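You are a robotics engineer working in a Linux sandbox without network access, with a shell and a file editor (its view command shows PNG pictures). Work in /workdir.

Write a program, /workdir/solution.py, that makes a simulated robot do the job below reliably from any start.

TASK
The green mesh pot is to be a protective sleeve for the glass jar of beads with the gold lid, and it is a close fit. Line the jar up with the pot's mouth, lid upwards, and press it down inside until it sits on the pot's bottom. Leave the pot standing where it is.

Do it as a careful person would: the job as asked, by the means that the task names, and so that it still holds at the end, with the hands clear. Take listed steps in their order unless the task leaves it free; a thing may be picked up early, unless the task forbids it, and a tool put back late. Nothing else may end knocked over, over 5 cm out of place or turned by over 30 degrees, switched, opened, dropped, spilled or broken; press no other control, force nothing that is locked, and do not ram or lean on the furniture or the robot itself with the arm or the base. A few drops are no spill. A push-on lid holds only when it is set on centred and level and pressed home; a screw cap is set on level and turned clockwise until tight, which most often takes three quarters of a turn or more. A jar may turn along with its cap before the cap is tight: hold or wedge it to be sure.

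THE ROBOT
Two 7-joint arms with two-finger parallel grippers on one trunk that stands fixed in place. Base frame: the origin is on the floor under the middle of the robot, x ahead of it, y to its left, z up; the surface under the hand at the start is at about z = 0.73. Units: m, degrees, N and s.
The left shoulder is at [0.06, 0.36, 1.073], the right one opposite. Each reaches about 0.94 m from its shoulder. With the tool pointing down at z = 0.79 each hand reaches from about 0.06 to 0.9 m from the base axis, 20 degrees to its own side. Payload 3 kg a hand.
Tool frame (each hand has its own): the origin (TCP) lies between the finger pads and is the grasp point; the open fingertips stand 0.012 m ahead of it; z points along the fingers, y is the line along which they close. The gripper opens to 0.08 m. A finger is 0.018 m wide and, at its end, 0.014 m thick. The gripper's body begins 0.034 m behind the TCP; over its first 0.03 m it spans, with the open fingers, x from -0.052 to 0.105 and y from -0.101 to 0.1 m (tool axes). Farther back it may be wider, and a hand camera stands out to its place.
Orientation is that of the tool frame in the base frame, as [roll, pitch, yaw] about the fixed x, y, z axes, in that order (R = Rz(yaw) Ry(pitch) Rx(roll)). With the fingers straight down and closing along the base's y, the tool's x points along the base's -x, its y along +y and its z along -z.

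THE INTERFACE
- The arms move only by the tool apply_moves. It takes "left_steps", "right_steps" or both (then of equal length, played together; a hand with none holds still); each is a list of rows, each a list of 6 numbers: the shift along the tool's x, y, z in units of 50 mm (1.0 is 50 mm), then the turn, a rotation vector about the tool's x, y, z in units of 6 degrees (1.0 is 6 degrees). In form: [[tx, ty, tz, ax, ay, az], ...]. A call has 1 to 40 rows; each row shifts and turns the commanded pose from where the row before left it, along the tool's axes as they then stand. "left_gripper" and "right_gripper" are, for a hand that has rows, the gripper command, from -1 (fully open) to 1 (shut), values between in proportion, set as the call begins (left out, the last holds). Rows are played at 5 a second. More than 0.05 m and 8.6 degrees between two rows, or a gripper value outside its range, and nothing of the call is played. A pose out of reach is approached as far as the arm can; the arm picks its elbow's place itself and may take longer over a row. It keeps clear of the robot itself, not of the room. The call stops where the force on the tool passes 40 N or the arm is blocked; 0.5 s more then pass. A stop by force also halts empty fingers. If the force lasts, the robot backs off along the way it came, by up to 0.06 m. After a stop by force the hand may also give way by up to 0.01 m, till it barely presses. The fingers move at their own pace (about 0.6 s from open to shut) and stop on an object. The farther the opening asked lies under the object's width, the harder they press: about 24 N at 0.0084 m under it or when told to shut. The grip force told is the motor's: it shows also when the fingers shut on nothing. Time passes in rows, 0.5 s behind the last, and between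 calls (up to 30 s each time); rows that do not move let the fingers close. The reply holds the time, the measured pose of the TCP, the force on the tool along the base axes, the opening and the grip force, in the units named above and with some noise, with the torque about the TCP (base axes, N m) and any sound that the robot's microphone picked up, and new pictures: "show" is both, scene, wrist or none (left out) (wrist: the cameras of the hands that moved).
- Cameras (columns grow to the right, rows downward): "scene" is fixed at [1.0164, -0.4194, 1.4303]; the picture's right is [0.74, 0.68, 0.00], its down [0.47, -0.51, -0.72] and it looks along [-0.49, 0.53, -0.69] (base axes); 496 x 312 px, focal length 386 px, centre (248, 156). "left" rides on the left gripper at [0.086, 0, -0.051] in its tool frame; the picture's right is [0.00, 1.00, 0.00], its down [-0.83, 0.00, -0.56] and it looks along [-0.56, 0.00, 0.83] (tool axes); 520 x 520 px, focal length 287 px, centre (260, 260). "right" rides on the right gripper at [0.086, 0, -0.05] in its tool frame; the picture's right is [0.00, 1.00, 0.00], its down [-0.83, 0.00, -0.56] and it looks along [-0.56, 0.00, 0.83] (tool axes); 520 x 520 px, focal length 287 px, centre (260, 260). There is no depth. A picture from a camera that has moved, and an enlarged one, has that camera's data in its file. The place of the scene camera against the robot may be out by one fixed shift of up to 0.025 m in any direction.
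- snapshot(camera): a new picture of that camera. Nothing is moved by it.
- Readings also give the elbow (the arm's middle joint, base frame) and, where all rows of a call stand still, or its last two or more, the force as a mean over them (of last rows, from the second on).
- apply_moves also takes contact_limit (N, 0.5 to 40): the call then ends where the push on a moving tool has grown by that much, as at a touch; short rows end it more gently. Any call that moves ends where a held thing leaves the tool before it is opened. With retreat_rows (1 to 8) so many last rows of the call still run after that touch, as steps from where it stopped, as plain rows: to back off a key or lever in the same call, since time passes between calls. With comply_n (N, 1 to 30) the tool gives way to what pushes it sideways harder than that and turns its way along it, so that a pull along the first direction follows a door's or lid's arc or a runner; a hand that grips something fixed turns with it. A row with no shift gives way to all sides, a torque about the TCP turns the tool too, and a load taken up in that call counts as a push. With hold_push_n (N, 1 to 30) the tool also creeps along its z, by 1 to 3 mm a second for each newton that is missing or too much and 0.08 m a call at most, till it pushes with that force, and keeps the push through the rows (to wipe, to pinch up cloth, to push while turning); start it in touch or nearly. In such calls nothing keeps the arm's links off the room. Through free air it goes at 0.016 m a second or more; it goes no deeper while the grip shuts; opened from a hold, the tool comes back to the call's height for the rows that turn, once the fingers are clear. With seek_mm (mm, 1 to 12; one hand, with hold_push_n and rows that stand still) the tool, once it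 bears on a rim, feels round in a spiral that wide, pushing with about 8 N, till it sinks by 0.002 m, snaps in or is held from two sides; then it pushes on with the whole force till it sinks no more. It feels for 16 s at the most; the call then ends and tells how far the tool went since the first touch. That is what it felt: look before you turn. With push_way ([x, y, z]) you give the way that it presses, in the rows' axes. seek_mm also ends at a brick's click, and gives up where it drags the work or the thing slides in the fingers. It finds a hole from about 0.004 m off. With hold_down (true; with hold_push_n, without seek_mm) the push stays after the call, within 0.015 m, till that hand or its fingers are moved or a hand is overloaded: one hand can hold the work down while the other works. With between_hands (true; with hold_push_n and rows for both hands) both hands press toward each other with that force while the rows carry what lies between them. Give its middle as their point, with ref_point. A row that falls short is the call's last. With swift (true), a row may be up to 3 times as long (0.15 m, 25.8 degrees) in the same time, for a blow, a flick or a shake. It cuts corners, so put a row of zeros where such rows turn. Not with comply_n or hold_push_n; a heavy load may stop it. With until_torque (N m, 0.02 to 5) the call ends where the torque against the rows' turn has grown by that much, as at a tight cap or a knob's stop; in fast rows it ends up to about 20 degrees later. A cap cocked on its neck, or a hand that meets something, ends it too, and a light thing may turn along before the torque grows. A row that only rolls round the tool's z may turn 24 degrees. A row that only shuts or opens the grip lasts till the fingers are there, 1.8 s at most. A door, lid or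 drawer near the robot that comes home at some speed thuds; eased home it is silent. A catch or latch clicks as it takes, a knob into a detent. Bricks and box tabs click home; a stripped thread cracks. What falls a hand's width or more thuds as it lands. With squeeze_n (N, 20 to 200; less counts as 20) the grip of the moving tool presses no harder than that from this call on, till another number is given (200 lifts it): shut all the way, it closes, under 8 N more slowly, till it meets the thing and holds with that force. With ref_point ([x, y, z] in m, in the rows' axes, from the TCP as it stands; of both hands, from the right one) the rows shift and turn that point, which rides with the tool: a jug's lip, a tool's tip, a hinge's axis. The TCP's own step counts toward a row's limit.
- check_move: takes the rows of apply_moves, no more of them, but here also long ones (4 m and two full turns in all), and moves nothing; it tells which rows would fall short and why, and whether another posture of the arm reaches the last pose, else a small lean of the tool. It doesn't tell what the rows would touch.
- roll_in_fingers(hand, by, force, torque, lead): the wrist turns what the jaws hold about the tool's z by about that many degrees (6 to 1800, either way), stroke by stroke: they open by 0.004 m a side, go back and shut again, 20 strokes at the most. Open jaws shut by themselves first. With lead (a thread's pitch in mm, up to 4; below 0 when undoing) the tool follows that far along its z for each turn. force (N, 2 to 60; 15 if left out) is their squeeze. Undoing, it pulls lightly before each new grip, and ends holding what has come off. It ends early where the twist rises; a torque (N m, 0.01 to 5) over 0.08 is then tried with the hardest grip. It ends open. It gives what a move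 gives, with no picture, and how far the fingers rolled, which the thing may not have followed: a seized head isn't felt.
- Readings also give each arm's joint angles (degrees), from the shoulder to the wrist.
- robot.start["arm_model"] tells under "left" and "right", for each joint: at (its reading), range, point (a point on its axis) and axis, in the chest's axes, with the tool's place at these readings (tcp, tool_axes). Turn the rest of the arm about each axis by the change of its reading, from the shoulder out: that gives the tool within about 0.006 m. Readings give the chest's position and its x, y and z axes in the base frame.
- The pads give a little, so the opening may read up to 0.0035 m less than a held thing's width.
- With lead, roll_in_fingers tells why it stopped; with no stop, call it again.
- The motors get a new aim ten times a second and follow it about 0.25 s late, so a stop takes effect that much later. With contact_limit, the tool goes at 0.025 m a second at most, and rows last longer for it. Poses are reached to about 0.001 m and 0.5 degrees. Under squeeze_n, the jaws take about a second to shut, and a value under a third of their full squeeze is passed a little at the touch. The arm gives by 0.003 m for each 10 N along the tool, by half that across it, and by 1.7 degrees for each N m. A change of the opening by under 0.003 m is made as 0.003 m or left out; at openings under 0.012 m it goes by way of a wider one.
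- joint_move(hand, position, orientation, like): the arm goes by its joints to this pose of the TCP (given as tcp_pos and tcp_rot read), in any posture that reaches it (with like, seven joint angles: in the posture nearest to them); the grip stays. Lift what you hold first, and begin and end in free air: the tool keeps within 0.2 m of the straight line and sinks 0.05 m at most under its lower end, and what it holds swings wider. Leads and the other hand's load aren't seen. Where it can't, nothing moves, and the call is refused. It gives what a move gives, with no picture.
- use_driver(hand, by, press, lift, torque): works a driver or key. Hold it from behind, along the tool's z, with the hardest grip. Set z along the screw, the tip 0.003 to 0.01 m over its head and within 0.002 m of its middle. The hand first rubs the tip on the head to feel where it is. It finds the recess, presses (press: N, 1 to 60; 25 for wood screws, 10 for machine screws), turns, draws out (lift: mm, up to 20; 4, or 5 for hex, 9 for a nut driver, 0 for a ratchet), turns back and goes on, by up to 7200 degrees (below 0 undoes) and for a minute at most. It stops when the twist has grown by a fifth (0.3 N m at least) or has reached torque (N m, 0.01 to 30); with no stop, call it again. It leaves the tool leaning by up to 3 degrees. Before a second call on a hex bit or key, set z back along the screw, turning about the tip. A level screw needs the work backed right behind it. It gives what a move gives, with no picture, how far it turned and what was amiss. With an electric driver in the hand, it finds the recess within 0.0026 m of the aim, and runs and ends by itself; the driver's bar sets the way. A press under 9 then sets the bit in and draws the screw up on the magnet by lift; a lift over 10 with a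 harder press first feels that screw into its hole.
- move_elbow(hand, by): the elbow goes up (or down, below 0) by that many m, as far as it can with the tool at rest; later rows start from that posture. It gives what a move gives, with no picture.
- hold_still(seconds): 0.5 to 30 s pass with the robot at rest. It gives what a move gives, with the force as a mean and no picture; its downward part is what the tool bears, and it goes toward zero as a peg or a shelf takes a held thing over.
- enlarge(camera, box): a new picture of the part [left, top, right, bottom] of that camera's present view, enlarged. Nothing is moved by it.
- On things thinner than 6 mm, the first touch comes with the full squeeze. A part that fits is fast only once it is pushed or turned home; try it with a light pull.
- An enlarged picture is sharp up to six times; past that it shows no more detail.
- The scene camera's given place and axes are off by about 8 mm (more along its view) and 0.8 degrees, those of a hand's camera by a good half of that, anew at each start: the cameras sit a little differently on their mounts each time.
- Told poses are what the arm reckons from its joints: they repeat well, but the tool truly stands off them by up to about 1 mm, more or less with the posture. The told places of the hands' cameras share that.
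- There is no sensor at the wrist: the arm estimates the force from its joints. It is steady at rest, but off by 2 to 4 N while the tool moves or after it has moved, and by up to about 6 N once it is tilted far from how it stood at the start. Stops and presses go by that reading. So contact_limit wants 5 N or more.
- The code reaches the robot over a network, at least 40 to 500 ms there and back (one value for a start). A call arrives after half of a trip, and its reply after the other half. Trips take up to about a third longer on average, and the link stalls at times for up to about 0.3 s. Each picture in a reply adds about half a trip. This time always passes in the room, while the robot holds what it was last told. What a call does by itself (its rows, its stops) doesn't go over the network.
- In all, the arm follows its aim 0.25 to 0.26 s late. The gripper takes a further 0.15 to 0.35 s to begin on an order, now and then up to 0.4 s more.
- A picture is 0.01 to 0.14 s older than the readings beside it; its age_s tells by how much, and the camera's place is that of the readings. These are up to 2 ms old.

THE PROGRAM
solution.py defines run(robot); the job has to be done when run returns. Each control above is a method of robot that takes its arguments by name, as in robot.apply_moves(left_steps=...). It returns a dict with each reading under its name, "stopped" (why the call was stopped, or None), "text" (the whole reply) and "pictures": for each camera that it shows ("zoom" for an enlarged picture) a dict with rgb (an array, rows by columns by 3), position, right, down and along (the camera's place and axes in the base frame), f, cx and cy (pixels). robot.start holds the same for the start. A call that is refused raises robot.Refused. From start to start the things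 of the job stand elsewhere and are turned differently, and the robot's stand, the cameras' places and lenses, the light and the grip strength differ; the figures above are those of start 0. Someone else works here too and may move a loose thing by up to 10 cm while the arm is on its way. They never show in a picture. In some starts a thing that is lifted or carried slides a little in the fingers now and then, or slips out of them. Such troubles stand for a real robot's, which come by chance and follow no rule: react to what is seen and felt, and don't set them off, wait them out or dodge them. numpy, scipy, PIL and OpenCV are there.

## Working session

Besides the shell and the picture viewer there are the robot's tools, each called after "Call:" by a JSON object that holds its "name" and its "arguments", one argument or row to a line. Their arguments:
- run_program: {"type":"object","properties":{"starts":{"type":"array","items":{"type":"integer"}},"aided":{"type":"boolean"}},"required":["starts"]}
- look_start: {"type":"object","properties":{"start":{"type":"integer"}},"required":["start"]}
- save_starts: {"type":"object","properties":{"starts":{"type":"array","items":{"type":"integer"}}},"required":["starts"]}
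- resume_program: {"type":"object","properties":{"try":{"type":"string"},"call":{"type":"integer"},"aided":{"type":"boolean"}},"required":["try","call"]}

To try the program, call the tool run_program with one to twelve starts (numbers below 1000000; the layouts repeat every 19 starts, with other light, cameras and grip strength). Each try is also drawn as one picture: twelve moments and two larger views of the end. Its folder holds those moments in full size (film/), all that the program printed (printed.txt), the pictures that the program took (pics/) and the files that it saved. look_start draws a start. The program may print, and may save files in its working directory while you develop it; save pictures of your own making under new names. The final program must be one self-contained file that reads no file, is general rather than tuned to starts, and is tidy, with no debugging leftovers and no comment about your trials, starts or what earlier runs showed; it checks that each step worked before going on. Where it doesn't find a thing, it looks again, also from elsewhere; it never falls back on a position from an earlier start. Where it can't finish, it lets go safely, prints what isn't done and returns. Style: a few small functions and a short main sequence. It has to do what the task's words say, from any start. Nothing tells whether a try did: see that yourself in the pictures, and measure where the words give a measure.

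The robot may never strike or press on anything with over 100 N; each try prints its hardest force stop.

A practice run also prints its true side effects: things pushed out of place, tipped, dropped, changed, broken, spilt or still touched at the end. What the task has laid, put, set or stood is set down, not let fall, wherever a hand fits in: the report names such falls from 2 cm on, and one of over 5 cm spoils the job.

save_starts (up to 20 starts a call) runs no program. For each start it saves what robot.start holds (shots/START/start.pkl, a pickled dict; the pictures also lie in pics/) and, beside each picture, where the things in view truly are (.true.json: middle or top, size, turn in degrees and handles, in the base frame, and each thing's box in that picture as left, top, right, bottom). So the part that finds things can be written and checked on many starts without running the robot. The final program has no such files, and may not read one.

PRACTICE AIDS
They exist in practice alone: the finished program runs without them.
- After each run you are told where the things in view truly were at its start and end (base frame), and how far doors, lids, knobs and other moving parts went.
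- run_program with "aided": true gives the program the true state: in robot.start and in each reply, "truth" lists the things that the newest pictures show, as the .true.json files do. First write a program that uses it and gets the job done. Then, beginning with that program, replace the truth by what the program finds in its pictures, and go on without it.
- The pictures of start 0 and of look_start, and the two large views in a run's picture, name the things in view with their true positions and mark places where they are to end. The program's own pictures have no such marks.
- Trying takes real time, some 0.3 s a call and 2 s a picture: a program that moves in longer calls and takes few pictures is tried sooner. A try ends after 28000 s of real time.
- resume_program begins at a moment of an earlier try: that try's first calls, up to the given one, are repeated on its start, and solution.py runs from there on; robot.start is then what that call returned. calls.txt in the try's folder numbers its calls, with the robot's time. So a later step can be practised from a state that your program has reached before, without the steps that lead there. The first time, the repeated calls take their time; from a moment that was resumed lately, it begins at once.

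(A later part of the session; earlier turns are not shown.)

```bash
cd /workdir && cat dev/main.py
```

```text
"""Put the glass jar with the gold lid into the green mesh pot and press it down to the pot's bottom."""
from collections import namedtuple

import cv2
import numpy as np
from scipy.ndimage import map_coordinates
from scipy.optimize import least_squares
from scipy.spatial.transform import Rotation

TABLE_Z = 0.73
LID_RADIUS, JAR_HEIGHT = 0.0267, 0.096
POT_RADIUS, POT_HEIGHT, POT_FLOOR = 0.0402, 0.098, 0.004
LID_Z, RIM_Z = TABLE_Z + JAR_HEIGHT, TABLE_Z + POT_HEIGHT
CARRY_Z = RIM_Z + JAR_HEIGHT + 0.02
HOVER = 0.11

FINGERTIP, FINGER_WIDTH = 0.012, 0.018
HAND_LENGTH, WRIST_OFFSET = 0.207, 0.088
EASY_LEAN, EASY_STRETCH = 20, 0.705
OPEN, AJAR, SHUT = -1, -0.7, 1
TOUCH, PRESSES = 10, (15, 30)
ATTEMPTS = 24

# Poses of the left hand as position, heading and lean; the right hand's are their mirror images.
LOOKOUTS = [((0.65, 0.20, 1.15), -25, 30), ((0.72, 0.16, 1.08), -20, 35), ((0.58, 0.24, 1.10), -35, 20)]
PARKED = ((0.55, 0.42, 1.15), 0, 20)

UP = np.array([0.0, 0.0, 1.0])
CELL = 0.002
GRID = np.stack(np.meshgrid(np.arange(0.3, 1.1, CELL), np.arange(-0.55, 0.55, CELL), [0.0],
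                            indexing="ij"), -1)[:, :, 0]


# centre: where the outline's size puts the thing; place: where the line of sight meets the thing's known height.
Sighting = namedtuple("Sighting", "merit centre place view")


class Setback(Exception):
    """A step did not work out; the job has to be taken up again from a fresh look."""


def at_height(place, z):
    return np.array([place[0], place[1], z])


def apart(a, b):
    """Distance over the table."""
    return np.linalg.norm((a - b)[..., :2], axis=-1)


def spokes(turn=0.0):
    angles = np.radians(np.arange(0, 360, 4)) + turn
    return np.stack([np.cos(angles), np.sin(angles), 0 * angles], 1)


# ---------------------------------------------------------------- seeing

class View:
    """A hand camera's picture, split into brightness and two hues relative to the wooden table."""

    def __init__(self, picture, tool_axes, mount_error):
        self.picture, self.tool_axes = picture, tool_axes
        self.eye = picture["position"] + tool_axes @ mount_error
        self.rgb = cv2.GaussianBlur(picture["rgb"].astype(np.float32), (0, 0), 0.7)
        r, g, b = np.log(self.rgb + 8).transpose(2, 0, 1)
        self.light, self.red, self.yellow = g, r - g, g - b
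        wood = (self.red > 0.14) & (self.yellow > 0.25)
        if wood.any():
            self.red -= np.median(self.red[wood])
            self.yellow -= np.median(self.yellow[wood])
        gold = np.exp(-((self.red + 0.17) / 0.085) ** 4 - ((self.yellow - 0.06) / 0.2) ** 4)
        glare = (self.rgb[..., :2].min(2) > 0.93 * self.rgb.max()) & (self.red < -0.14)
        self.gold = np.maximum(gold, 0.7 * glare)
        self.green = np.clip((-0.3 - self.red) / 0.2, 0, 1) * np.clip((self.yellow + 0.45) / 0.1, 0, 1)

    def project(self, points):
        picture, rays = self.picture, points - self.eye
        scale = picture["f"] / np.maximum(rays @ picture["along"], 1e-3)
        return np.stack([picture["cx"] - 0.5 + scale * (rays @ picture["right"]),
                         picture["cy"] - 0.5 + scale * (rays @ picture["down"])], -1)

    def slide(self, point, z):
        """Where the line of sight through the point passes height z."""
        return self.eye + (point - self.eye) * (z - self.eye[2]) / (point[2] - self.eye[2])

    def ring_mean(self, image, z, inner, outer):
        """Mean of the image over a level ring at height z, for every place of GRID as its centre."""
        pixels = self.project(GRID + z * UP).astype(np.float32)
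        top_view = cv2.remap(image.astype(np.float32), pixels[..., 0], pixels[..., 1], cv2.INTER_LINEAR)
        steps = np.arange(-30, 31) * CELL
        radius = np.hypot(*np.meshgrid(steps, steps))
        ring = ((radius >= inner) & (radius <= outer)).astype(np.float32)
        return cv2.filter2D(top_view, -1, ring / ring.sum())


def edge_near(view, edge_strength, outline, centre, width):
    """The strongest edge across each point of the outline: its pixel, its normal, and whether there is one."""
    pixels = view.project(outline(centre))
    outward = view.project(outline(centre, grow=width)) - pixels
    tangent = view.project(outline(centre, turn=0.01)) - pixels
    normal = tangent[:, ::-1] * [1, -1] / np.linalg.norm(tangent, axis=1, keepdims=True)
    normal *= np.sign(np.sum(normal * outward, 1))[:, None]
    reach = max(2.0, np.linalg.norm(outward, axis=1).max())
    offsets = np.linspace(-1, 1, 41)
    probes = pixels[:, None] + normal[:, None] * reach * offsets[:, None]

    def drop(image):
        inside, outside = (map_coordinates(image, (probes + step * normal[:, None]).T[::-1], order=1, cval=np.nan).T
                           for step in (-0.8, 0.8))
        return np.nan_to_num(inside - outside)

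    strength = edge_strength(drop)
    best = (strength * np.exp(-0.7 * offsets ** 2)).argmax(1)
    rows = np.arange(len(pixels))
    found = (strength[rows, best] > 1) & (np.abs(offsets[best]) < 1)
    return probes[rows, best], normal, found, reach


def fit_outline(view, edge_strength, outline, centre):
    """Move the outline onto the picture's edges. Gives its centre and the share of it that is seen."""
    for width in (0.006, 0.003, 0.0015):
        edge, normal, found, reach = edge_near(view, edge_strength, outline, centre, width)
        if found.sum() < 12:
            return centre, 0.0

        def misses(trial):
            return np.sum((view.project(outline(trial)) - edge) * normal, 1)[found]

        centre = least_squares(misses, centre, loss="cauchy", f_scale=max(0.5, reach / 6), x_scale=0.001).x
    return centre, np.sum(np.abs(misses(centre)) < 0.45 * reach) / len(found)


def lid_outline(centre, grow=0.0, turn=0.0):
    return centre + (LID_RADIUS + grow) * spokes(turn)


def fit_lid(view, guess):
    """The centre of the lid's top, from the steps in brightness and hue at its edge."""
    def edge_strength(drop):
        return np.linalg.norm([drop(view.light) / 0.15, drop(view.red) / 0.025, drop(view.yellow) / 0.1], axis=0)

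    return fit_outline(view, edge_strength, lid_outline, guess)


def fit_lid_in_hand(view, guess):
    """The same from where the gold ends, since the fingers and the lid's ribs have strong edges of their own."""
    gold = cv2.GaussianBlur(view.gold, (0, 0), 1)
    return fit_outline(view, lambda drop: drop(gold) / 0.12, lid_outline, guess)


def fit_pot(view, guess):
    """The centre of the pot's mouth, from its silhouette: the foot toward the camera, elsewhere the rim."""
    foot = spokes() @ (view.eye - guess) > POT_RADIUS
    near_green = cv2.dilate(view.green, np.ones((5, 5))) > 0.5
    contrast = np.where(near_green, view.rgb[..., 1] - view.rgb[..., 0], np.nan)

    def outline(centre, grow=0.0, turn=0.0):
        return centre + (POT_RADIUS + grow) * spokes(turn) - np.outer(foot, POT_HEIGHT * UP)

    return fit_outline(view, lambda drop: drop(contrast) / 6, outline, guess)


def sightings(view, score, z, fit):
    """Those of the best-scoring places of GRID where the outline fits at about height z."""
    for _ in range(3):
        if score.max() < 0.3:
            return
        peak = GRID[np.unravel_index(score.argmax(), score.shape)]
        centre, seen = fit(view, at_height(peak, z))
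        if seen > 0.35 and abs(centre[2] - z) < 0.03:
            yield Sighting(score.max() * seen, centre, view.slide(centre, z), view)
        score = np.where(apart(GRID, peak) < 0.03, 0, score)


def lids(view, z=LID_Z, fit=fit_lid):
    score = view.ring_mean(view.gold, z, 0, 0.025) - view.ring_mean(view.gold, z, 0.029, 0.037)
    return sightings(view, score, z, fit)


def pots(view):
    score = sum(view.ring_mean(view.green, z, inner, 0.04) - view.ring_mean(view.green, z, 0.043, 0.048)
                for z, inner in ((RIM_Z, 0.0355), (TABLE_Z, 0.03)))
    return sightings(view, score, RIM_Z, fit_pot)


def best(candidates, complaint, near=None):
    candidates = [one for one in candidates if near is None or apart(one.place, near) < 0.04]
    if not candidates:
        raise Setback(complaint)
    return max(candidates, key=lambda one: one.merit)


def lid_shows_in(view, pot):
    gold = view.ring_mean(view.gold, LID_Z + POT_FLOOR, 0, 0.022)
    return gold[apart(GRID, pot) < 0.008].max(initial=0) > 0.8


def bare_places(view):
    """The places of GRID with nothing but plain wood around them."""
    rough = np.abs(view.light - cv2.GaussianBlur(view.light, (0, 0), 4))
    wood = (np.abs(view.red) < 0.13) & (np.abs(view.yellow) < 0.3) & (rough < 0.08)
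    return GRID[view.ring_mean(wood, TABLE_Z, 0, 0.055) > 0.99]


def calibrate(seen_lids):
    """From sightings of the resting lid with the hand turned: the camera's mount error, and the lid's place."""
    terms, values = [np.c_[np.zeros((3, 2)), np.eye(3)] / 0.005], [np.zeros(3)]
    for _, centre, _, view in seen_lids:
        ray = (centre - view.eye) / np.linalg.norm(centre - view.eye)
        along = np.outer(ray, ray)
        weight = (np.eye(3) - along) / 0.0004 + along / 0.003
        terms.append(weight @ np.c_[np.eye(3)[:, :2], -view.tool_axes])
        values.append(weight @ (centre - LID_Z * UP))
    terms, values = np.vstack(terms), np.concatenate(values)
    solution = np.linalg.lstsq(terms, values, rcond=None)[0]
    if np.abs(terms @ solution - values)[3:].max() > 4 or np.linalg.norm(solution[2:]) > 0.025:
        raise Setback("the sightings of the lid disagree")
    return solution[2:], at_height(solution, LID_Z)


# ---------------------------------------------------------------- moving

def hand_axes(heading, lean):
    """Tool axes with the fingers down and leaning toward the heading, the camera on that side (degrees)."""
    return Rotation.from_euler("xyz", [180, -lean, heading], degrees=True).as_matrix()


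class Arm:
    def __init__(self, robot, hand):
        self.robot, self.hand, self.readings = robot, hand, robot.start
        self.side = 1 if hand == "left" else -1
        self.shoulder = np.array(robot.start["chest position"]) + [0.06, 0.36 * self.side, 0]
        self.mount_error = np.zeros(3)
        self.taken_from = None

    @property
    def position(self):
        return np.array(self.readings[self.hand + "_tcp_pos"])

    @property
    def axes(self):
        return Rotation.from_euler("xyz", self.readings[self.hand + "_tcp_rot"], degrees=True).as_matrix()

    def holds_lid(self):
        return abs(self.readings[self.hand + "_grip_width"] - 2 * LID_RADIUS) < 0.005

    def stretch(self, places, lean):
        """The wrist's distance from the shoulder, with the TCP at these places and this lean."""
        cos, sin = np.cos(np.radians(lean)), np.sin(np.radians(lean))
        return np.hypot(apart(places, self.shoulder) - WRIST_OFFSET * cos - HAND_LENGTH * sin,
                        places[:, 2] - self.shoulder[2] + HAND_LENGTH * cos - WRIST_OFFSET * sin)

    def effort(self, *places):
        """The least lean with which the hand works at all these places, and the stretch it then has."""
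        points = np.array([at_height(place, z) for place in places for z in (LID_Z, CARRY_Z)])
        lean = next((lean for lean in range(0, 45, 5) if self.stretch(points, lean).max() < EASY_STRETCH), 45)
        return lean, self.stretch(points, lean).max()

    def facing(self, place, lean, turn=0):
        outward = place - self.shoulder
        return hand_axes(np.degrees(np.arctan2(outward[1], outward[0])) + turn * self.side, lean)

    def post(self, position, heading, lean):
        return np.multiply(position, [1, self.side, 1]), hand_axes(heading * self.side, lean)

    def attitude(self, axes):
        """Tool axes as a tilt about x and y and a heading, counted so that the wrist stays in its range."""
        tilt = Rotation.align_vectors([axes[:, 2]], [-UP])[0]
        x, y, _ = tilt.inv().apply(axes[:, 0])
        return np.r_[tilt.as_rotvec()[:2], self.side * (np.pi / 2 + np.arctan2(-x, self.side * y))]

    def rows_to(self, position, axes, step):
        start, end = np.r_[self.position, self.attitude(self.axes)], np.r_[position, self.attitude(axes)]
        count = max(np.linalg.norm((end - start)[:3]) / step, np.degrees(np.linalg.norm((end - start)[3:])) / 6.5)
        poses = np.linspace(start, end, int(count) + 2)
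        turns = (Rotation.from_rotvec(poses[:, 3:] * [1, 1, 0]) * Rotation.from_rotvec(poses[:, 3:] * UP)
                 * Rotation.from_matrix(hand_axes(0, 0)))
        back = turns[:-1].inv()
        return np.c_[back.apply(np.diff(poses[:, :3], axis=0)) / 0.05, (back * turns[1:]).as_rotvec(degrees=True) / 6]

    def play(self, rows, **options):
        """Gives why the rows were stopped, or None."""
        for first in range(0, len(rows), 40):
            options[self.hand + "_steps"] = rows[first:first + 40].tolist()
            try:
                self.readings = self.robot.apply_moves(**options)
            except self.robot.Refused as refusal:
                return f"refused: {refusal}"
            if self.readings["stopped"]:
                return self.readings["stopped"]
        return None

    def move(self, position, axes=None, step=0.04, **options):
        return self.play(self.rows_to(position, self.axes if axes is None else axes, step), **options)

    def go(self, position, axes=None, step=0.04, **options):
        """A move that has to arrive."""
        stopped = self.move(position, axes, step, **options)
        if stopped or np.linalg.norm(self.position - position) > 0.008:
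            raise Setback(stopped or f"the {self.hand} hand does not reach that far")

    def grip(self, command):
        self.play(np.zeros((1, 6)), **{self.hand + "_gripper": command})

    def look(self):
        self.play(np.zeros((1, 6)))
        return View(self.robot.snapshot(camera=self.hand)["pictures"][self.hand], self.axes, self.mount_error)

    def look_from(self, position, axes):
        self.go(position, axes)
        return self.look()


def easiest(arms, *places):
    """The arm that works most easily at all these places, and the lean it needs."""
    arm = min(arms, key=lambda arm: arm.effort(*places))
    return arm, arm.effort(*places)[0]


def take_arm(arms, *places):
    """As easiest, and the other arm gets out of the way."""
    chosen, lean = easiest(arms, *places)
    for arm in arms:
        if arm is not chosen:
            arm.go(*arm.post(*PARKED))
    return chosen, lean


# ---------------------------------------------------------------- the steps

def survey(arms, lookout):
    """Gives the pot's place and the sighting of the lid, which is None if the jar is in the pot."""
    views = [arm.look_from(*arm.post(*lookout)) for arm in arms]
    pot = best((one for view in views for one in pots(view)), "the pot is not to be seen")
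    outside = [one for view in views for one in lids(view) if one.merit > 0.4 and apart(one.place, pot.place) > 0.05]
    if not outside and lid_shows_in(pot.view, pot.place):
        return pot.place, None
    return pot.place, best(outside, "the jar is not to be seen standing")


def grip_axes(arm, lid, pot, lean):
    """The hand's axes at the jar, turned if need be so that the open fingers pass the pot."""
    for turn in (0, 45, 90):
        axes = arm.facing(lid, lean, turn)
        fingers = lid + np.outer([-0.047, 0.047], axes[:, 1])
        if apart(fingers, pot).min() > POT_RADIUS + 0.02:
            break
    return axes


def sight_lid(arm, lid, axes):
    """Look at the lid from close by with the hand turned two ways, which also sets the camera right."""
    quarter_turn = Rotation.from_euler("z", -90 * arm.side, degrees=True).as_matrix()
    arm.mount_error, seen_lids = np.zeros(3), []
    for view_axes, distance in ((axes @ quarter_turn, HOVER), (axes, HOVER), (axes, 0.05)):
        view = arm.look_from(lid - distance * axes[:, 2], view_axes)
        seen_lids.append(best(lids(view), "the jar is not where it was seen", near=lid))
        lid = seen_lids[-1].place
    arm.mount_error, lid = calibrate(seen_lids)
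    return lid


def lid_in_hand(arm, view):
    """Where the lid lies between the fingers, in tool axes."""
    seen = lids(view, arm.position[2], fit_lid_in_hand)
    lid = best(seen, "the lid is not between the fingers", near=arm.position)
    return (lid.centre - arm.position) @ arm.axes


def carry(arm, place, axes):
    arm.go(at_height(place, CARRY_Z), axes, step=0.02)
    if not arm.holds_lid():
        raise Setback("the jar slipped out")


def take_jar(arm, lid, pot, lean):
    """Grip the jar by its lid and lift it. Gives where the lid then lies between the fingers."""
    axes = grip_axes(arm, lid, pot, lean)
    lid = sight_lid(arm, lid, axes)
    arm.go(lid + 0.001 * UP, axes, step=0.01, contact_limit=TOUCH)
    seat = lid_in_hand(arm, arm.look())
    if np.linalg.norm(seat) > 0.008:
        raise Setback("the jar is not in the middle of the hand")
    arm.grip(SHUT)
    if not arm.holds_lid():
        raise Setback("the fingers did not close on the lid")
    arm.taken_from = lid, axes
    carry(arm, lid, axes)
    return seat * [1, 0, 1]


def release(arm):
    """Let go of the lid, rise straight up and open the hand."""
    if arm.holds_lid():
        arm.grip(AJAR)
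    arm.taken_from = None
    arm.move(at_height(arm.position, max(arm.position[2], CARRY_Z)), step=0.02)
    arm.grip(OPEN)


def set_down(arm, place, axes):
    carry(arm, place, axes)
    arm.move(at_height(place, LID_Z - 0.005), axes, step=0.004, contact_limit=TOUCH)
    release(arm)


def fetch_nearer(arms, seen_lid, pot):
    """Bring a far jar to a bare place within easy reach of both hands. Gives where its lid then is."""
    lid, places = seen_lid.place, bare_places(seen_lid.view) + LID_Z * UP
    easy = np.all([arm.stretch(places, 0) < EASY_STRETCH for arm in arms], axis=0)
    places = places[easy & (apart(places, pot) > 0.13)]
    if not len(places):
        return lid
    place = places[apart(places, lid).argmin()]
    arm, lean = take_arm(arms, lid)
    take_jar(arm, lid, pot, lean)
    set_down(arm, place, arm.facing(place, lean))
    return place


def line_up(arm, pot, lean, seat):
    """Bring the held jar over the pot's mouth, by what the camera shows of the pot beyond the jar."""
    axes = arm.facing(pot, lean)
    stand_off = 0.08 * np.cross(UP, axes[:, 1]) if lean > EASY_LEAN else 0
    for _ in range(3):
        carry(arm, pot - stand_off, axes)
        view, expected = arm.look(), pot
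        pot = best(pots(view), "the pot is not where it was seen").place
        if apart(pot, expected) < 0.005:
            slide = axes @ (lid_in_hand(arm, view) - seat)
            carry(arm, pot - slide, axes)
            return pot
    raise Setback("the pot does not stay in one place")


def lower_into_pot(arm):
    """Go down till the jar stands or the fingertips meet the rim, then let go."""
    arm.move(at_height(arm.position, RIM_Z), step=0.003, contact_limit=TOUCH)
    if not arm.holds_lid():
        raise Setback("the jar slipped out")
    if arm.position[2] > RIM_Z + FINGERTIP + 0.008:
        raise Setback("the jar did not go into the pot")
    arm.move(arm.position + 0.001 * UP)
    release(arm)


def see_jar_in_pot(arm, pot, axes):
    view = arm.look_from(pot - HOVER * axes[:, 2], axes)
    pot = best(pots(view), "the pot is not where it was seen", near=pot).place
    if not lid_shows_in(view, pot):
        raise Setback("the jar is not seen in the pot")
    return pot


def press_home(arm, pot):
    """Press on the lid with shut fingers, and feel that it lies as low as the pot's bottom lets it."""
    axes = arm.facing(pot, arm.effort(pot)[0])
    pot = see_jar_in_pot(arm, pot, axes)
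    seated = LID_Z + POT_FLOOR - FINGERTIP * axes[2, 2] + FINGER_WIDTH / 2 * axes[2, 0]
    arm.grip(SHUT)
    for force in PRESSES:
        arm.move(at_height(pot, seated + 0.02), axes, step=0.01, contact_limit=TOUCH)
        touched = arm.move(at_height(pot, seated - 0.02), axes, step=0.002, contact_limit=force)
        if touched and abs(arm.position[2] - seated) < 0.004:
            release(arm)
            see_jar_in_pot(arm, pot, axes)
            return
    raise Setback("the jar does not sit on the pot's bottom")


def withdraw(arm):
    """Put a jar that is still held back where it came from, and take the open hand away."""
    if arm.taken_from and arm.holds_lid():
        try:
            carry(arm, arm.position, arm.axes)
            set_down(arm, *arm.taken_from)
        except Setback as setback:
            print(f"While putting the jar back: {setback}.")
    release(arm)
    arm.move(*arm.post(*PARKED))


def do_job(arms, lookout):
    pot, seen_lid = survey(arms, lookout)
    if seen_lid:
        too_far = easiest(arms, seen_lid.place, pot)[1] > max(easiest(arms, pot)[1], EASY_LEAN)
        lid = fetch_nearer(arms, seen_lid, pot) if too_far else seen_lid.place
        arm, lean = take_arm(arms, lid, pot)
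        seat = take_jar(arm, lid, pot, lean)
        pot = line_up(arm, pot, lean, seat)
        lower_into_pot(arm)
    else:
        arm, _ = take_arm(arms, pot)
    press_home(arm, pot)
    arm.go(*arm.post(*PARKED))


def run(robot):
    arms = [Arm(robot, "left"), Arm(robot, "right")]
    for attempt in range(ATTEMPTS):
        try:
            do_job(arms, LOOKOUTS[attempt % len(LOOKOUTS)])
            print("Done: the jar sits on the pot's bottom, lid upwards.")
            return
        except Setback as setback:
            print(f"Setback: {setback}.")
            for arm in arms:
                withdraw(arm)
    print("Not done: the jar is not seated in the pot.")
```

```bash
cd /workdir && ls . dev && cat dev/harness.py dev/topple.py dev/e8.py && cat logs.py
```

```text
.:
data.py
dev
ev1.py
ev10.py
ev11.py
ev12.py
ev13.py
ev2.py
ev3.py
ev4.py
ev5.py
ev6.py
ev7.py
ev8.py
ev9.py
logs.py
pics
runs
sheet.py
shots
solution.py
start0
tab.py
truth.py

dev:
base.py
e1.py
e2.py
e3.py
e4.py
e5.py
e6.py
e7.py
e8.py
harness.py
inject.py
main.py
main_v1.py
topple.py
vis.py


import pickle as _pk, builtins as _bi
_run = run
_det = open('detail.txt', 'a', buffering=1)
def print(*a):
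    _bi.print(*[str(x)[:160] for x in a]); _det.write(' '.join(map(str, a)) + '\n')
class _Proxy:
    def __init__(s, robot):
        s.r, s.start, s.Refused, s.log, s.last, s.S = robot, robot.start, robot.Refused, [], robot.start, {}
        s.note(robot.start)
    def note(s, r):
        for t in r.get('truth') or []:
            if t['name'] in ('bead jar', 'hook pot'):
                _det.write('      truth %s %s tilt %s\n' % (t['name'], t['centre'], t['tilt']))
    def who(s):
        import inspect
        return '/'.join(f.function for f in inspect.stack()[2:7] if f.function not in ('play', 'move', 'run', '_run', 'do_job'))
    def apply_moves(s, **k):
        r = s.last = s.r.apply_moves(**k); h = 'left' if 'left_steps' in k else 'right'
        _det.write('%6.1f %s %s n%d %s %s F%s w%s %s\n' % (r['time_s'], h[0], s.who(), len(k[h + '_steps']), r[h + '_tcp_pos'], r[h + '_tcp_rot'], r[h + '_wrist_force'], r[h + '_grip_width'], (r['stopped'] or '')[:90]))
        return r
    def snapshot(s, camera):
        r = s.r.snapshot(camera=camera); s.note(r)
        s.log.append(dict(tag=s.who(), cam=camera, pic=r['pictures'][camera], p=np.array(s.last[camera + '_tcp_pos']), R=Rotation.from_euler('xyz', s.last[camera + '_tcp_rot'], degrees=True).as_matrix(), truth=r.get('truth')))
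        return r
def run(robot):
    p = _Proxy(robot)
    try: _run(p)
    finally: _pk.dump(p.log, open('log.pkl', 'wb'))

_go = Arm.go
def _go2(self, position, axes=None, step=0.04, **o):
    try: _go(self, position, axes, step, **o)
    finally: _det.write('   GOERR %.1f\n' % (1000 * np.linalg.norm(self.position - position)))
Arm.go = _go2
_cal = calibrate
def calibrate(x):
    r = _cal(x); _det.write('   CAL %s %s\n' % (np.round(r[0] * 1000, 1), np.round(r[1], 4))); return r
_lih = lid_in_hand
def lid_in_hand(a, v):
    r = _lih(a, v); _det.write('   INHAND %s\n' % np.round(r * 1000, 1)); return r


def _thing(r, n):
    return next((t for t in r.get('truth') or [] if t['name'] == n), None)
def _topple(arms, robot):
    j = np.array(_thing(robot.start, 'bead jar')['centre'])
    d = np.radians(DIRS[round(j[0], 3)]); d = np.array([np.cos(d), np.sin(d), 0])
    for a in arms: a.go(*a.post(*LOOKOUTS[0]))
    arm, lean = take_arm(arms, j - 0.06 * d, j + 0.03 * d); ax = arm.facing(j, lean)
    arm.go(at_height(j - 0.06 * d, 0.9), ax); arm.grip(SHUT)
    arm.go(at_height(j - 0.06 * d, 0.825), ax); arm.move(at_height(j + 0.035 * d, 0.825), ax, step=0.012)
    withdraw(arm); arm.robot.r.hold_still(seconds=3)
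def _run(robot):
    arms = [Arm(robot, "left"), Arm(robot, "right")]
    _topple(arms, robot)
    for lk in LOOKOUTS[:2]:
        for a in arms: a.look_from(*a.post(*lk))
    def state():
        for e in robot.log[::-1]:
            j, l = _thing(e, 'bead jar'), _thing(e, 'lid')
            if j and l: return np.array(j['centre']), np.array(l['centre']), j['tilt']
    j, l, tilt = state(); print('lying', j, l, tilt)
    arm, lean = take_arm(arms, j)
    ax = arm.facing(j, 34); arm.look_from(at_height(j, 0.96) - ax @ [0.086, 0, -0.051], ax)
    ax = arm.facing(j, 34, 90); arm.move(at_height(j, 0.96) - ax @ [0.086, 0, -0.051], ax); arm.look()
    if tilt < 80: return
    axis = at_height(l - j, 0); axis /= np.linalg.norm(axis)
    heading = np.degrees(np.arctan2(axis[1], axis[0])); ax = hand_axes(heading, -20)
    arm.go(at_height(l, 0.9), arm.facing(l, lean)); arm.go(at_height(l, 0.88), ax)
    print('heading', round(heading), arm.hand, 'rot err', np.round(np.degrees(Rotation.from_matrix(arm.axes.T @ ax).magnitude()), 1))
    arm.go(l + 0.002 * axis, ax, step=0.01, contact_limit=10); arm.look(); arm.grip(SHUT)
    arm.go(at_height(l, 0.87), ax, step=0.02); arm.look(); print('lifted', state(), arm.readings[arm.hand + '_grip_width'])
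    ax = arm.facing(j, 50)
    arm.go(at_height(j, 0.87), ax, step=0.02); arm.look(); print('turned', state())
    arm.move(at_height(j, 0.80), ax, step=0.003, contact_limit=10); arm.look(); print('down', arm.position, state())
    release(arm); arm.look(); print('end', state())
import pickle,glob,numpy as np
from PIL import Image, ImageDraw
def load(run): return pickle.load(open(f'/workdir/runs/{run}/log.pkl','rb'))
def th(e,name):
    for t in e['truth'] or []:
        if t['name']==name: return t
def sheet(ims,out,cols,S=390,labels=None):
    im=Image.new('RGB',(S*cols,S*((len(ims)+cols-1)//cols)))
    for i,a in enumerate(ims):
        p=Image.fromarray(a).convert('RGB'); k=S/max(p.size); p=p.resize((int(p.width*k),int(p.height*k)),Image.LANCZOS)
        if labels: ImageDraw.Draw(p).text((2,2),labels[i],fill=(255,0,255))
        im.paste(p,((i%cols)*S,(i//cols)*S))
    im.save(out)
```

```bash
cd /workdir && cp dev/main.py solution.py && python -c "import ast;ast.parse(open('solution.py').read())" && wc -l solution.py
```

```text
509 solution.py
```

Call:
{"name": "run_program", "arguments": {
  "starts": [200,201,202,203,204,205,206,207,208,209],
  "aided": false
}}

```text
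start 200: the program ran to its end; ended at 79 s after 42 calls; force stops 0; side effects: none; picture: runs/019_start200/film.png
truly, at the start (base frame, m): bead jar middle [0.565, 0.023, 0.776], turned -15.0 degrees; hook pot middle [0.718, 0.035, 0.779], turned 76.0 degrees; lid middle [0.565, 0.023, 0.819], turned -15.0 degrees; gold strap end middle [0.62, -0.338, 0.732]; pressing board middle [0.675, 0.49, 0.741], turned -90.0 degrees; woven pouch middle [0.715, -0.326, 0.748]; gold strap middle [0.734, -0.352, 0.76]; gold ribbon middle [0.777, -0.208, 0.731]; leather tag middle [0.855, 0.244, 0.731], turned -82.0 degrees; woven pouch middle [0.643, -0.447, 0.747]; crochet hook middle [0.81, -0.167, 0.732], turned -90.0 degrees; ribbon spool middle [0.856, -0.193, 0.765], turned 32.0 degrees; leather tag middle [0.907, 0.24, 0.731], turned -91.0 degrees; leather tag middle [0.949, 0.236, 0.731], turned -100.0 degrees
truly, at the end (base frame, m): bead jar middle [0.718, 0.035, 0.78], turned -7.0 degrees; hook pot middle [0.718, 0.034, 0.779], turned 76.0 degrees; woven pouch middle [0.643, -0.447, 0.747]; gold strap end middle [0.62, -0.338, 0.732]; pressing board middle [0.675, 0.49, 0.741], turned -90.0 degrees; gold strap middle [0.734, -0.352, 0.76]; woven pouch middle [0.715, -0.326, 0.748]
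Done: the jar sits on the pot's bottom, lid upwards.

start 201: the program ran to its end; ended at 78 s after 42 calls; force stops 0; side effects: none; picture: runs/019_start201/film.png
truly, at the start (base frame, m): bead jar middle [0.773, -0.073, 0.776], turned -42.0 degrees; hook pot middle [0.527, -0.028, 0.779], turned -23.0 degrees; gold strap end middle [0.57, -0.338, 0.732]; woven pouch middle [0.665, -0.326, 0.748]; gold strap middle [0.684, -0.352, 0.76]; woven pouch middle [0.593, -0.447, 0.747]; leather tag middle [0.805, 0.244, 0.731], turned -82.0 degrees; gold ribbon middle [0.727, -0.208, 0.731]; lid middle [0.773, -0.073, 0.819], turned -42.0 degrees; pressing board middle [0.625, 0.49, 0.741], turned -90.0 degrees; leather tag middle [0.857, 0.24, 0.731], turned -91.0 degrees
truly, at the end (base frame, m): bead jar middle [0.526, -0.027, 0.78], turned -29.0 degrees; hook pot middle [0.528, -0.028, 0.779], turned -23.0 degrees; woven pouch middle [0.593, -0.447, 0.747]; gold strap middle [0.684, -0.352, 0.76]; pressing board middle [0.625, 0.49, 0.741], turned -90.0 degrees; gold strap end middle [0.57, -0.338, 0.732]; woven pouch middle [0.665, -0.326, 0.748]; dotted lining middle [0.565, -0.578, 0.733], its own corners [[0.467, -0.512, 0.733], [0.568, -0.69, 0.734], [0.653, -0.621, 0.736], [0.573, -0.489, 0.746]], 100% lying open
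Done: the jar sits on the pot's bottom, lid upwards.

start 202: the program ran to its end; ended at 226 s after 123 calls; force stops 0; side effects: none; picture: runs/019_start202/film.png
truly, at the start (base frame, m): bead jar middle [0.722, -0.107, 0.776], turned 165.0 degrees; hook pot middle [0.589, -0.043, 0.779], turned 51.0 degrees; gold strap end middle [0.57, -0.388, 0.732]; woven pouch middle [0.665, -0.376, 0.748]; gold strap middle [0.684, -0.402, 0.76]; woven pouch middle [0.593, -0.497, 0.747]; lid middle [0.722, -0.107, 0.819], turned 165.0 degrees; gold ribbon middle [0.727, -0.258, 0.731]; leather tag middle [0.805, 0.194, 0.731], turned -82.0 degrees; ribbon spool middle [0.806, -0.243, 0.765], turned 32.0 degrees; crochet hook middle [0.76, -0.217, 0.732], turned -90.0 degrees; leather tag middle [0.857, 0.19, 0.731], turned -91.0 degrees; pressing board middle [0.625, 0.44, 0.741], turned -90.0 degrees; dotted lining middle [0.565, -0.628, 0.733], its own corners [[0.467, -0.562, 0.733], [0.567, -0.74, 0.734], [0.653, -0.671, 0.736], [0.573, -0.539, 0.746]], 100% lying open; flowered ribbon end middle [0.751, -0.568, 0.734]; leather tag middle [0.899, 0.186, 0.731], turned -100.0 degrees
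truly, at the end (base frame, m): bead jar middle [0.591, -0.046, 0.78], turned -179.0 degrees; hook pot middle [0.589, -0.043, 0.779], turned 51.0 degrees; woven pouch middle [0.593, -0.497, 0.747]; gold strap middle [0.684, -0.402, 0.76]; pressing board middle [0.625, 0.44, 0.741], turned -90.0 degrees; gold strap end middle [0.57, -0.388, 0.732]; woven pouch middle [0.665, -0.376, 0.748]
truly, parts that move: eyelet press lever turns from 0 (shut) to 40 (open) degrees: -0 at the start, -0 to -0 on the way, -0 at the end; eyelet press ram slides from 0 (shut) to 22 (open) mm: -0 at the start, -0 to -0 on the way, -0 at the end
Setback: stopped in row 4 (right hand): the held thing left the tool; the commanded pose is now the measured one.
Setback: stopped in row 6 (right hand): the held thing left the tool; the commanded pose is now the measured one.
Setback: stopped in row 4 (right hand): the held thing left the tool; the commanded pose is now the measured one.
Done: the jar sits on the pot's bottom, lid upwards.

start 203: the program ran to its end; ended at 92 s after 45 calls; force stops 0; side effects: none; picture: runs/019_start203/film.png
truly, at the start (base frame, m): bead jar middle [0.822, -0.004, 0.776], turned -130.0 degrees; hook pot middle [0.563, -0.183, 0.779], turned -103.0 degrees; woven pouch middle [0.643, -0.447, 0.747]; gold strap end middle [0.62, -0.338, 0.732]; gold strap middle [0.734, -0.352, 0.76]; woven pouch middle [0.715, -0.326, 0.748]; dotted lining middle [0.615, -0.578, 0.733], its own corners [[0.517, -0.512, 0.733], [0.618, -0.69, 0.734], [0.703, -0.621, 0.736], [0.623, -0.489, 0.746]], 100% lying open; lid middle [0.822, -0.004, 0.819], turned -130.0 degrees; flowered ribbon end middle [0.801, -0.518, 0.734]; gold ribbon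 middle [0.777, -0.208, 0.731]; flowered ribbon middle [0.864, -0.533, 0.734]; leather tag middle [0.855, 0.244, 0.731], turned -82.0 degrees; ribbon spool middle [0.856, -0.193, 0.765], turned 32.0 degrees
truly, at the end (base frame, m): bead jar middle [0.564, -0.182, 0.78], turned -135.0 degrees; hook pot middle [0.563, -0.183, 0.779], turned -103.0 degrees; lid middle [0.564, -0.182, 0.823], turned -135.0 degrees; woven pouch middle [0.643, -0.447, 0.747]; gold strap end middle [0.62, -0.338, 0.732]; pressing board middle [0.675, 0.49, 0.741], turned -90.0 degrees; gold strap middle [0.734, -0.352, 0.76]; woven pouch middle [0.715, -0.326, 0.748]
Done: the jar sits on the pot's bottom, lid upwards.

start 204: the program ran to its end; ended at 438 s after 303 calls; force stops 0; side effects: none; picture: runs/019_start204/film.png
truly, at the start (base frame, m): bead jar middle [0.805, 0.145, 0.776], turned -130.0 degrees; hook pot middle [0.843, -0.101, 0.779], turned -135.0 degrees; pressing board middle [0.725, 0.44, 0.741], turned -90.0 degrees; lid middle [0.805, 0.145, 0.819], turned -130.0 degrees; gold strap end middle [0.67, -0.388, 0.732]; woven pouch middle [0.765, -0.376, 0.748]; gold strap middle [0.784, -0.402, 0.76]; woven pouch middle [0.693, -0.497, 0.747]; gold ribbon middle [0.827, -0.258, 0.731]; leather tag middle [0.905, 0.194, 0.731], turned -82.0 degrees; crochet hook middle [0.86, -0.217, 0.732], turned -90.0 degrees
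truly, at the end (base frame, m): bead jar middle [0.87, 0.208, 0.762], turned -19.0 degrees; hook pot middle [0.843, -0.101, 0.779], turned -135.0 degrees; woven pouch middle [0.693, -0.497, 0.747]; gold strap end middle [0.67, -0.388, 0.732]; pressing board middle [0.725, 0.44, 0.741], turned -90.0 degrees
truly, parts that move: eyelet press ram slides from 0 (shut) to 22 (open) mm: -0 at the start, -0 to -0 on the way, -0 at the end; eyelet press lever turns from 0 (shut) to 40 (open) degrees: -0 at the start, -0 to -0 on the way, -0 at the end
Setback: stopped in row 6 (left hand): the held thing left the tool; the commanded pose is now the measured one.
Setback: the jar is not to be seen standing.
Setback: the jar is not to be seen standing.
Setback: the jar is not to be seen standing.
Setback: the jar is not to be seen standing.
Setback: the jar is not to be seen standing.
Setback: the jar is not to be seen standing.
Setback: the jar is not to be seen standing.
Setback: the jar is not to be seen standing.
Setback: the jar is not to be seen standing.
Setback: the jar is not to be seen standing.
Setback: the jar is not to be seen standing.
Setback: the jar is not to be seen standing.
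Setback: the jar is not to be seen standing.
Setback: the jar is not to be seen standing.
Setback: the jar is not to be seen standing.
Setback: the jar is not to be seen standing.
Setback: the jar is not to be seen standing.
Setback: the jar is not to be seen standing.
Setback: the jar is not to be seen standing.
Setback: the jar is not to be seen standing.
Setback: the jar is not to be seen standing.
Setback: the jar is not to be seen standing.
Setback: the jar is not to be seen standing.
Not done: the jar is not seated in the pot.

start 205: the program ran to its end; ended at 79 s after 42 calls; force stops 0; side effects: none; picture: runs/019_start205/film.png
truly, at the start (base frame, m): bead jar middle [0.789, 0.144, 0.776], turned 147.0 degrees; hook pot middle [0.665, 0.151, 0.779], turned -133.0 degrees; gold ribbon middle [0.777, -0.208, 0.731]; woven pouch middle [0.715, -0.326, 0.748]; gold strap middle [0.734, -0.352, 0.76]; gold strap end middle [0.62, -0.338, 0.732]; crochet hook middle [0.81, -0.167, 0.732], turned -90.0 degrees; ribbon spool middle [0.856, -0.193, 0.765], turned 32.0 degrees; lid middle [0.789, 0.144, 0.819], turned 147.0 degrees; woven pouch middle [0.643, -0.447, 0.747]; pressing board middle [0.675, 0.49, 0.741], turned -90.0 degrees
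truly, at the end (base frame, m): bead jar middle [0.663, 0.151, 0.78], turned 144.0 degrees; hook pot middle [0.666, 0.151, 0.779], turned -133.0 degrees; woven pouch middle [0.643, -0.447, 0.747]; gold strap end middle [0.62, -0.338, 0.732]; pressing board middle [0.675, 0.49, 0.741], turned -90.0 degrees; lid middle [0.663, 0.151, 0.823], turned 144.0 degrees; gold strap middle [0.734, -0.352, 0.76]; woven pouch middle [0.715, -0.326, 0.748]
truly, parts that move: eyelet press ram slides from 0 (shut) to 22 (open) mm: -0 at the start, -0 to -0 on the way, -0 at the end
Done: the jar sits on the pot's bottom, lid upwards.

start 206: the program ran to its end; ended at 85 s after 45 calls; force stops 0; side effects: none; picture: runs/019_start206/film.png
truly, at the start (base frame, m): bead jar middle [0.703, -0.042, 0.776], turned -178.0 degrees; hook pot middle [0.629, -0.195, 0.779], turned 140.0 degrees; gold strap end middle [0.67, -0.388, 0.732]; lid middle [0.703, -0.042, 0.819], turned -178.0 degrees; woven pouch middle [0.693, -0.497, 0.747]; woven pouch middle [0.765, -0.376, 0.748]; gold strap middle [0.784, -0.402, 0.76]; gold ribbon middle [0.827, -0.258, 0.731]; dotted lining middle [0.665, -0.628, 0.733], its own corners [[0.567, -0.562, 0.733], [0.668, -0.74, 0.734], [0.753, -0.671, 0.736], [0.673, -0.539, 0.746]], 100% lying open
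truly, at the end (base frame, m): bead jar middle [0.626, -0.195, 0.78], turned 172.0 degrees; hook pot middle [0.629, -0.195, 0.779], turned 140.0 degrees; lid middle [0.626, -0.195, 0.823], turned 172.0 degrees; woven pouch middle [0.693, -0.497, 0.747]; gold strap end middle [0.67, -0.388, 0.732]; pressing board middle [0.725, 0.44, 0.741], turned -90.0 degrees
Done: the jar sits on the pot's bottom, lid upwards.

start 207: the program ran to its end; ended at 88 s after 45 calls; force stops 0; side effects: none; picture: runs/019_start207/film.png
truly, at the start (base frame, m): bead jar middle [0.836, 0.091, 0.776], turned -58.0 degrees; hook pot middle [0.669, -0.096, 0.779], turned 18.0 degrees; woven pouch middle [0.765, -0.376, 0.748]; gold strap end middle [0.67, -0.388, 0.732]; gold ribbon middle [0.827, -0.258, 0.731]; gold strap middle [0.784, -0.402, 0.76]; crochet hook middle [0.86, -0.217, 0.732], turned -90.0 degrees; pressing board middle [0.725, 0.44, 0.741], turned -90.0 degrees; ribbon spool middle [0.906, -0.243, 0.765], turned 32.0 degrees; lid middle [0.836, 0.091, 0.819], turned -58.0 degrees; woven pouch middle [0.693, -0.497, 0.747]; weaving comb middle [0.976, -0.248, 0.732], turned -90.0 degrees; rainbow yarn hank middle [0.957, -0.334, 0.737], turned -90.0 degrees; leather tag middle [0.905, 0.194, 0.731], turned -82.0 degrees
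truly, at the end (base frame, m): bead jar middle [0.668, -0.095, 0.78], turned -75.0 degrees; hook pot middle [0.669, -0.096, 0.779], turned 18.0 degrees; woven pouch middle [0.693, -0.497, 0.747]; gold strap end middle [0.67, -0.388, 0.732]; pressing board middle [0.725, 0.44, 0.741], turned -90.0 degrees
Done: the jar sits on the pot's bottom, lid upwards.

start 208: the program ran to its end; ended at 77 s after 45 calls; force stops 0; side effects: none; picture: runs/019_start208/film.png
truly, at the start (base frame, m): bead jar middle [0.712, -0.004, 0.776], turned -128.0 degrees; hook pot middle [0.674, -0.135, 0.779], turned 154.0 degrees; lid middle [0.712, -0.004, 0.819], turned -128.0 degrees; gold strap end middle [0.67, -0.388, 0.732]; leather tag middle [0.905, 0.194, 0.731], turned -82.0 degrees; pressing board middle [0.725, 0.44, 0.741], turned -90.0 degrees
truly, at the end (base frame, m): bead jar middle [0.673, -0.136, 0.78], turned -138.0 degrees; hook pot middle [0.674, -0.135, 0.779], turned 154.0 degrees; woven pouch middle [0.693, -0.497, 0.747]; gold strap end middle [0.67, -0.388, 0.732]; pressing board middle [0.725, 0.44, 0.741], turned -90.0 degrees; lid middle [0.673, -0.136, 0.823], turned -138.0 degrees
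Done: the jar sits on the pot's bottom, lid upwards.

start 209: the program ran to its end; ended at 118 s after 62 calls; force stops 0; side effects: none; picture: runs/019_start209/film.png
truly, at the start (base frame, m): bead jar middle [0.778, 0.176, 0.776], turned 168.0 degrees; hook pot middle [0.768, -0.121, 0.779], turned -142.0 degrees; pressing board middle [0.675, 0.44, 0.741], turned -90.0 degrees; lid middle [0.778, 0.176, 0.819], turned 168.0 degrees; gold strap end middle [0.62, -0.388, 0.732]; woven pouch middle [0.715, -0.376, 0.748]; gold ribbon middle [0.777, -0.258, 0.731]; gold strap middle [0.734, -0.402, 0.76]; crochet hook middle [0.81, -0.217, 0.732], turned -90.0 degrees; ribbon spool middle [0.856, -0.243, 0.765], turned 32.0 degrees
truly, at the end (base frame, m): bead jar middle [0.767, -0.122, 0.78], turned 143.0 degrees; hook pot middle [0.768, -0.121, 0.779], turned -142.0 degrees; woven pouch middle [0.643, -0.497, 0.747]; gold strap end middle [0.62, -0.388, 0.732]; pressing board middle [0.675, 0.44, 0.741], turned -90.0 degrees; gold strap middle [0.734, -0.402, 0.76]; woven pouch middle [0.715, -0.376, 0.748]
truly, parts that move: eyelet press ram slides from 0 (shut) to 22 (open) mm: -0 at the start, -0 to -0 on the way, -0 at the end; eyelet press lever turns from 0 (shut) to 40 (open) degrees: -0 at the start, -0 to -0 on the way, -0 at the end
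Done: the jar sits on the pot's bottom, lid upwards.
```

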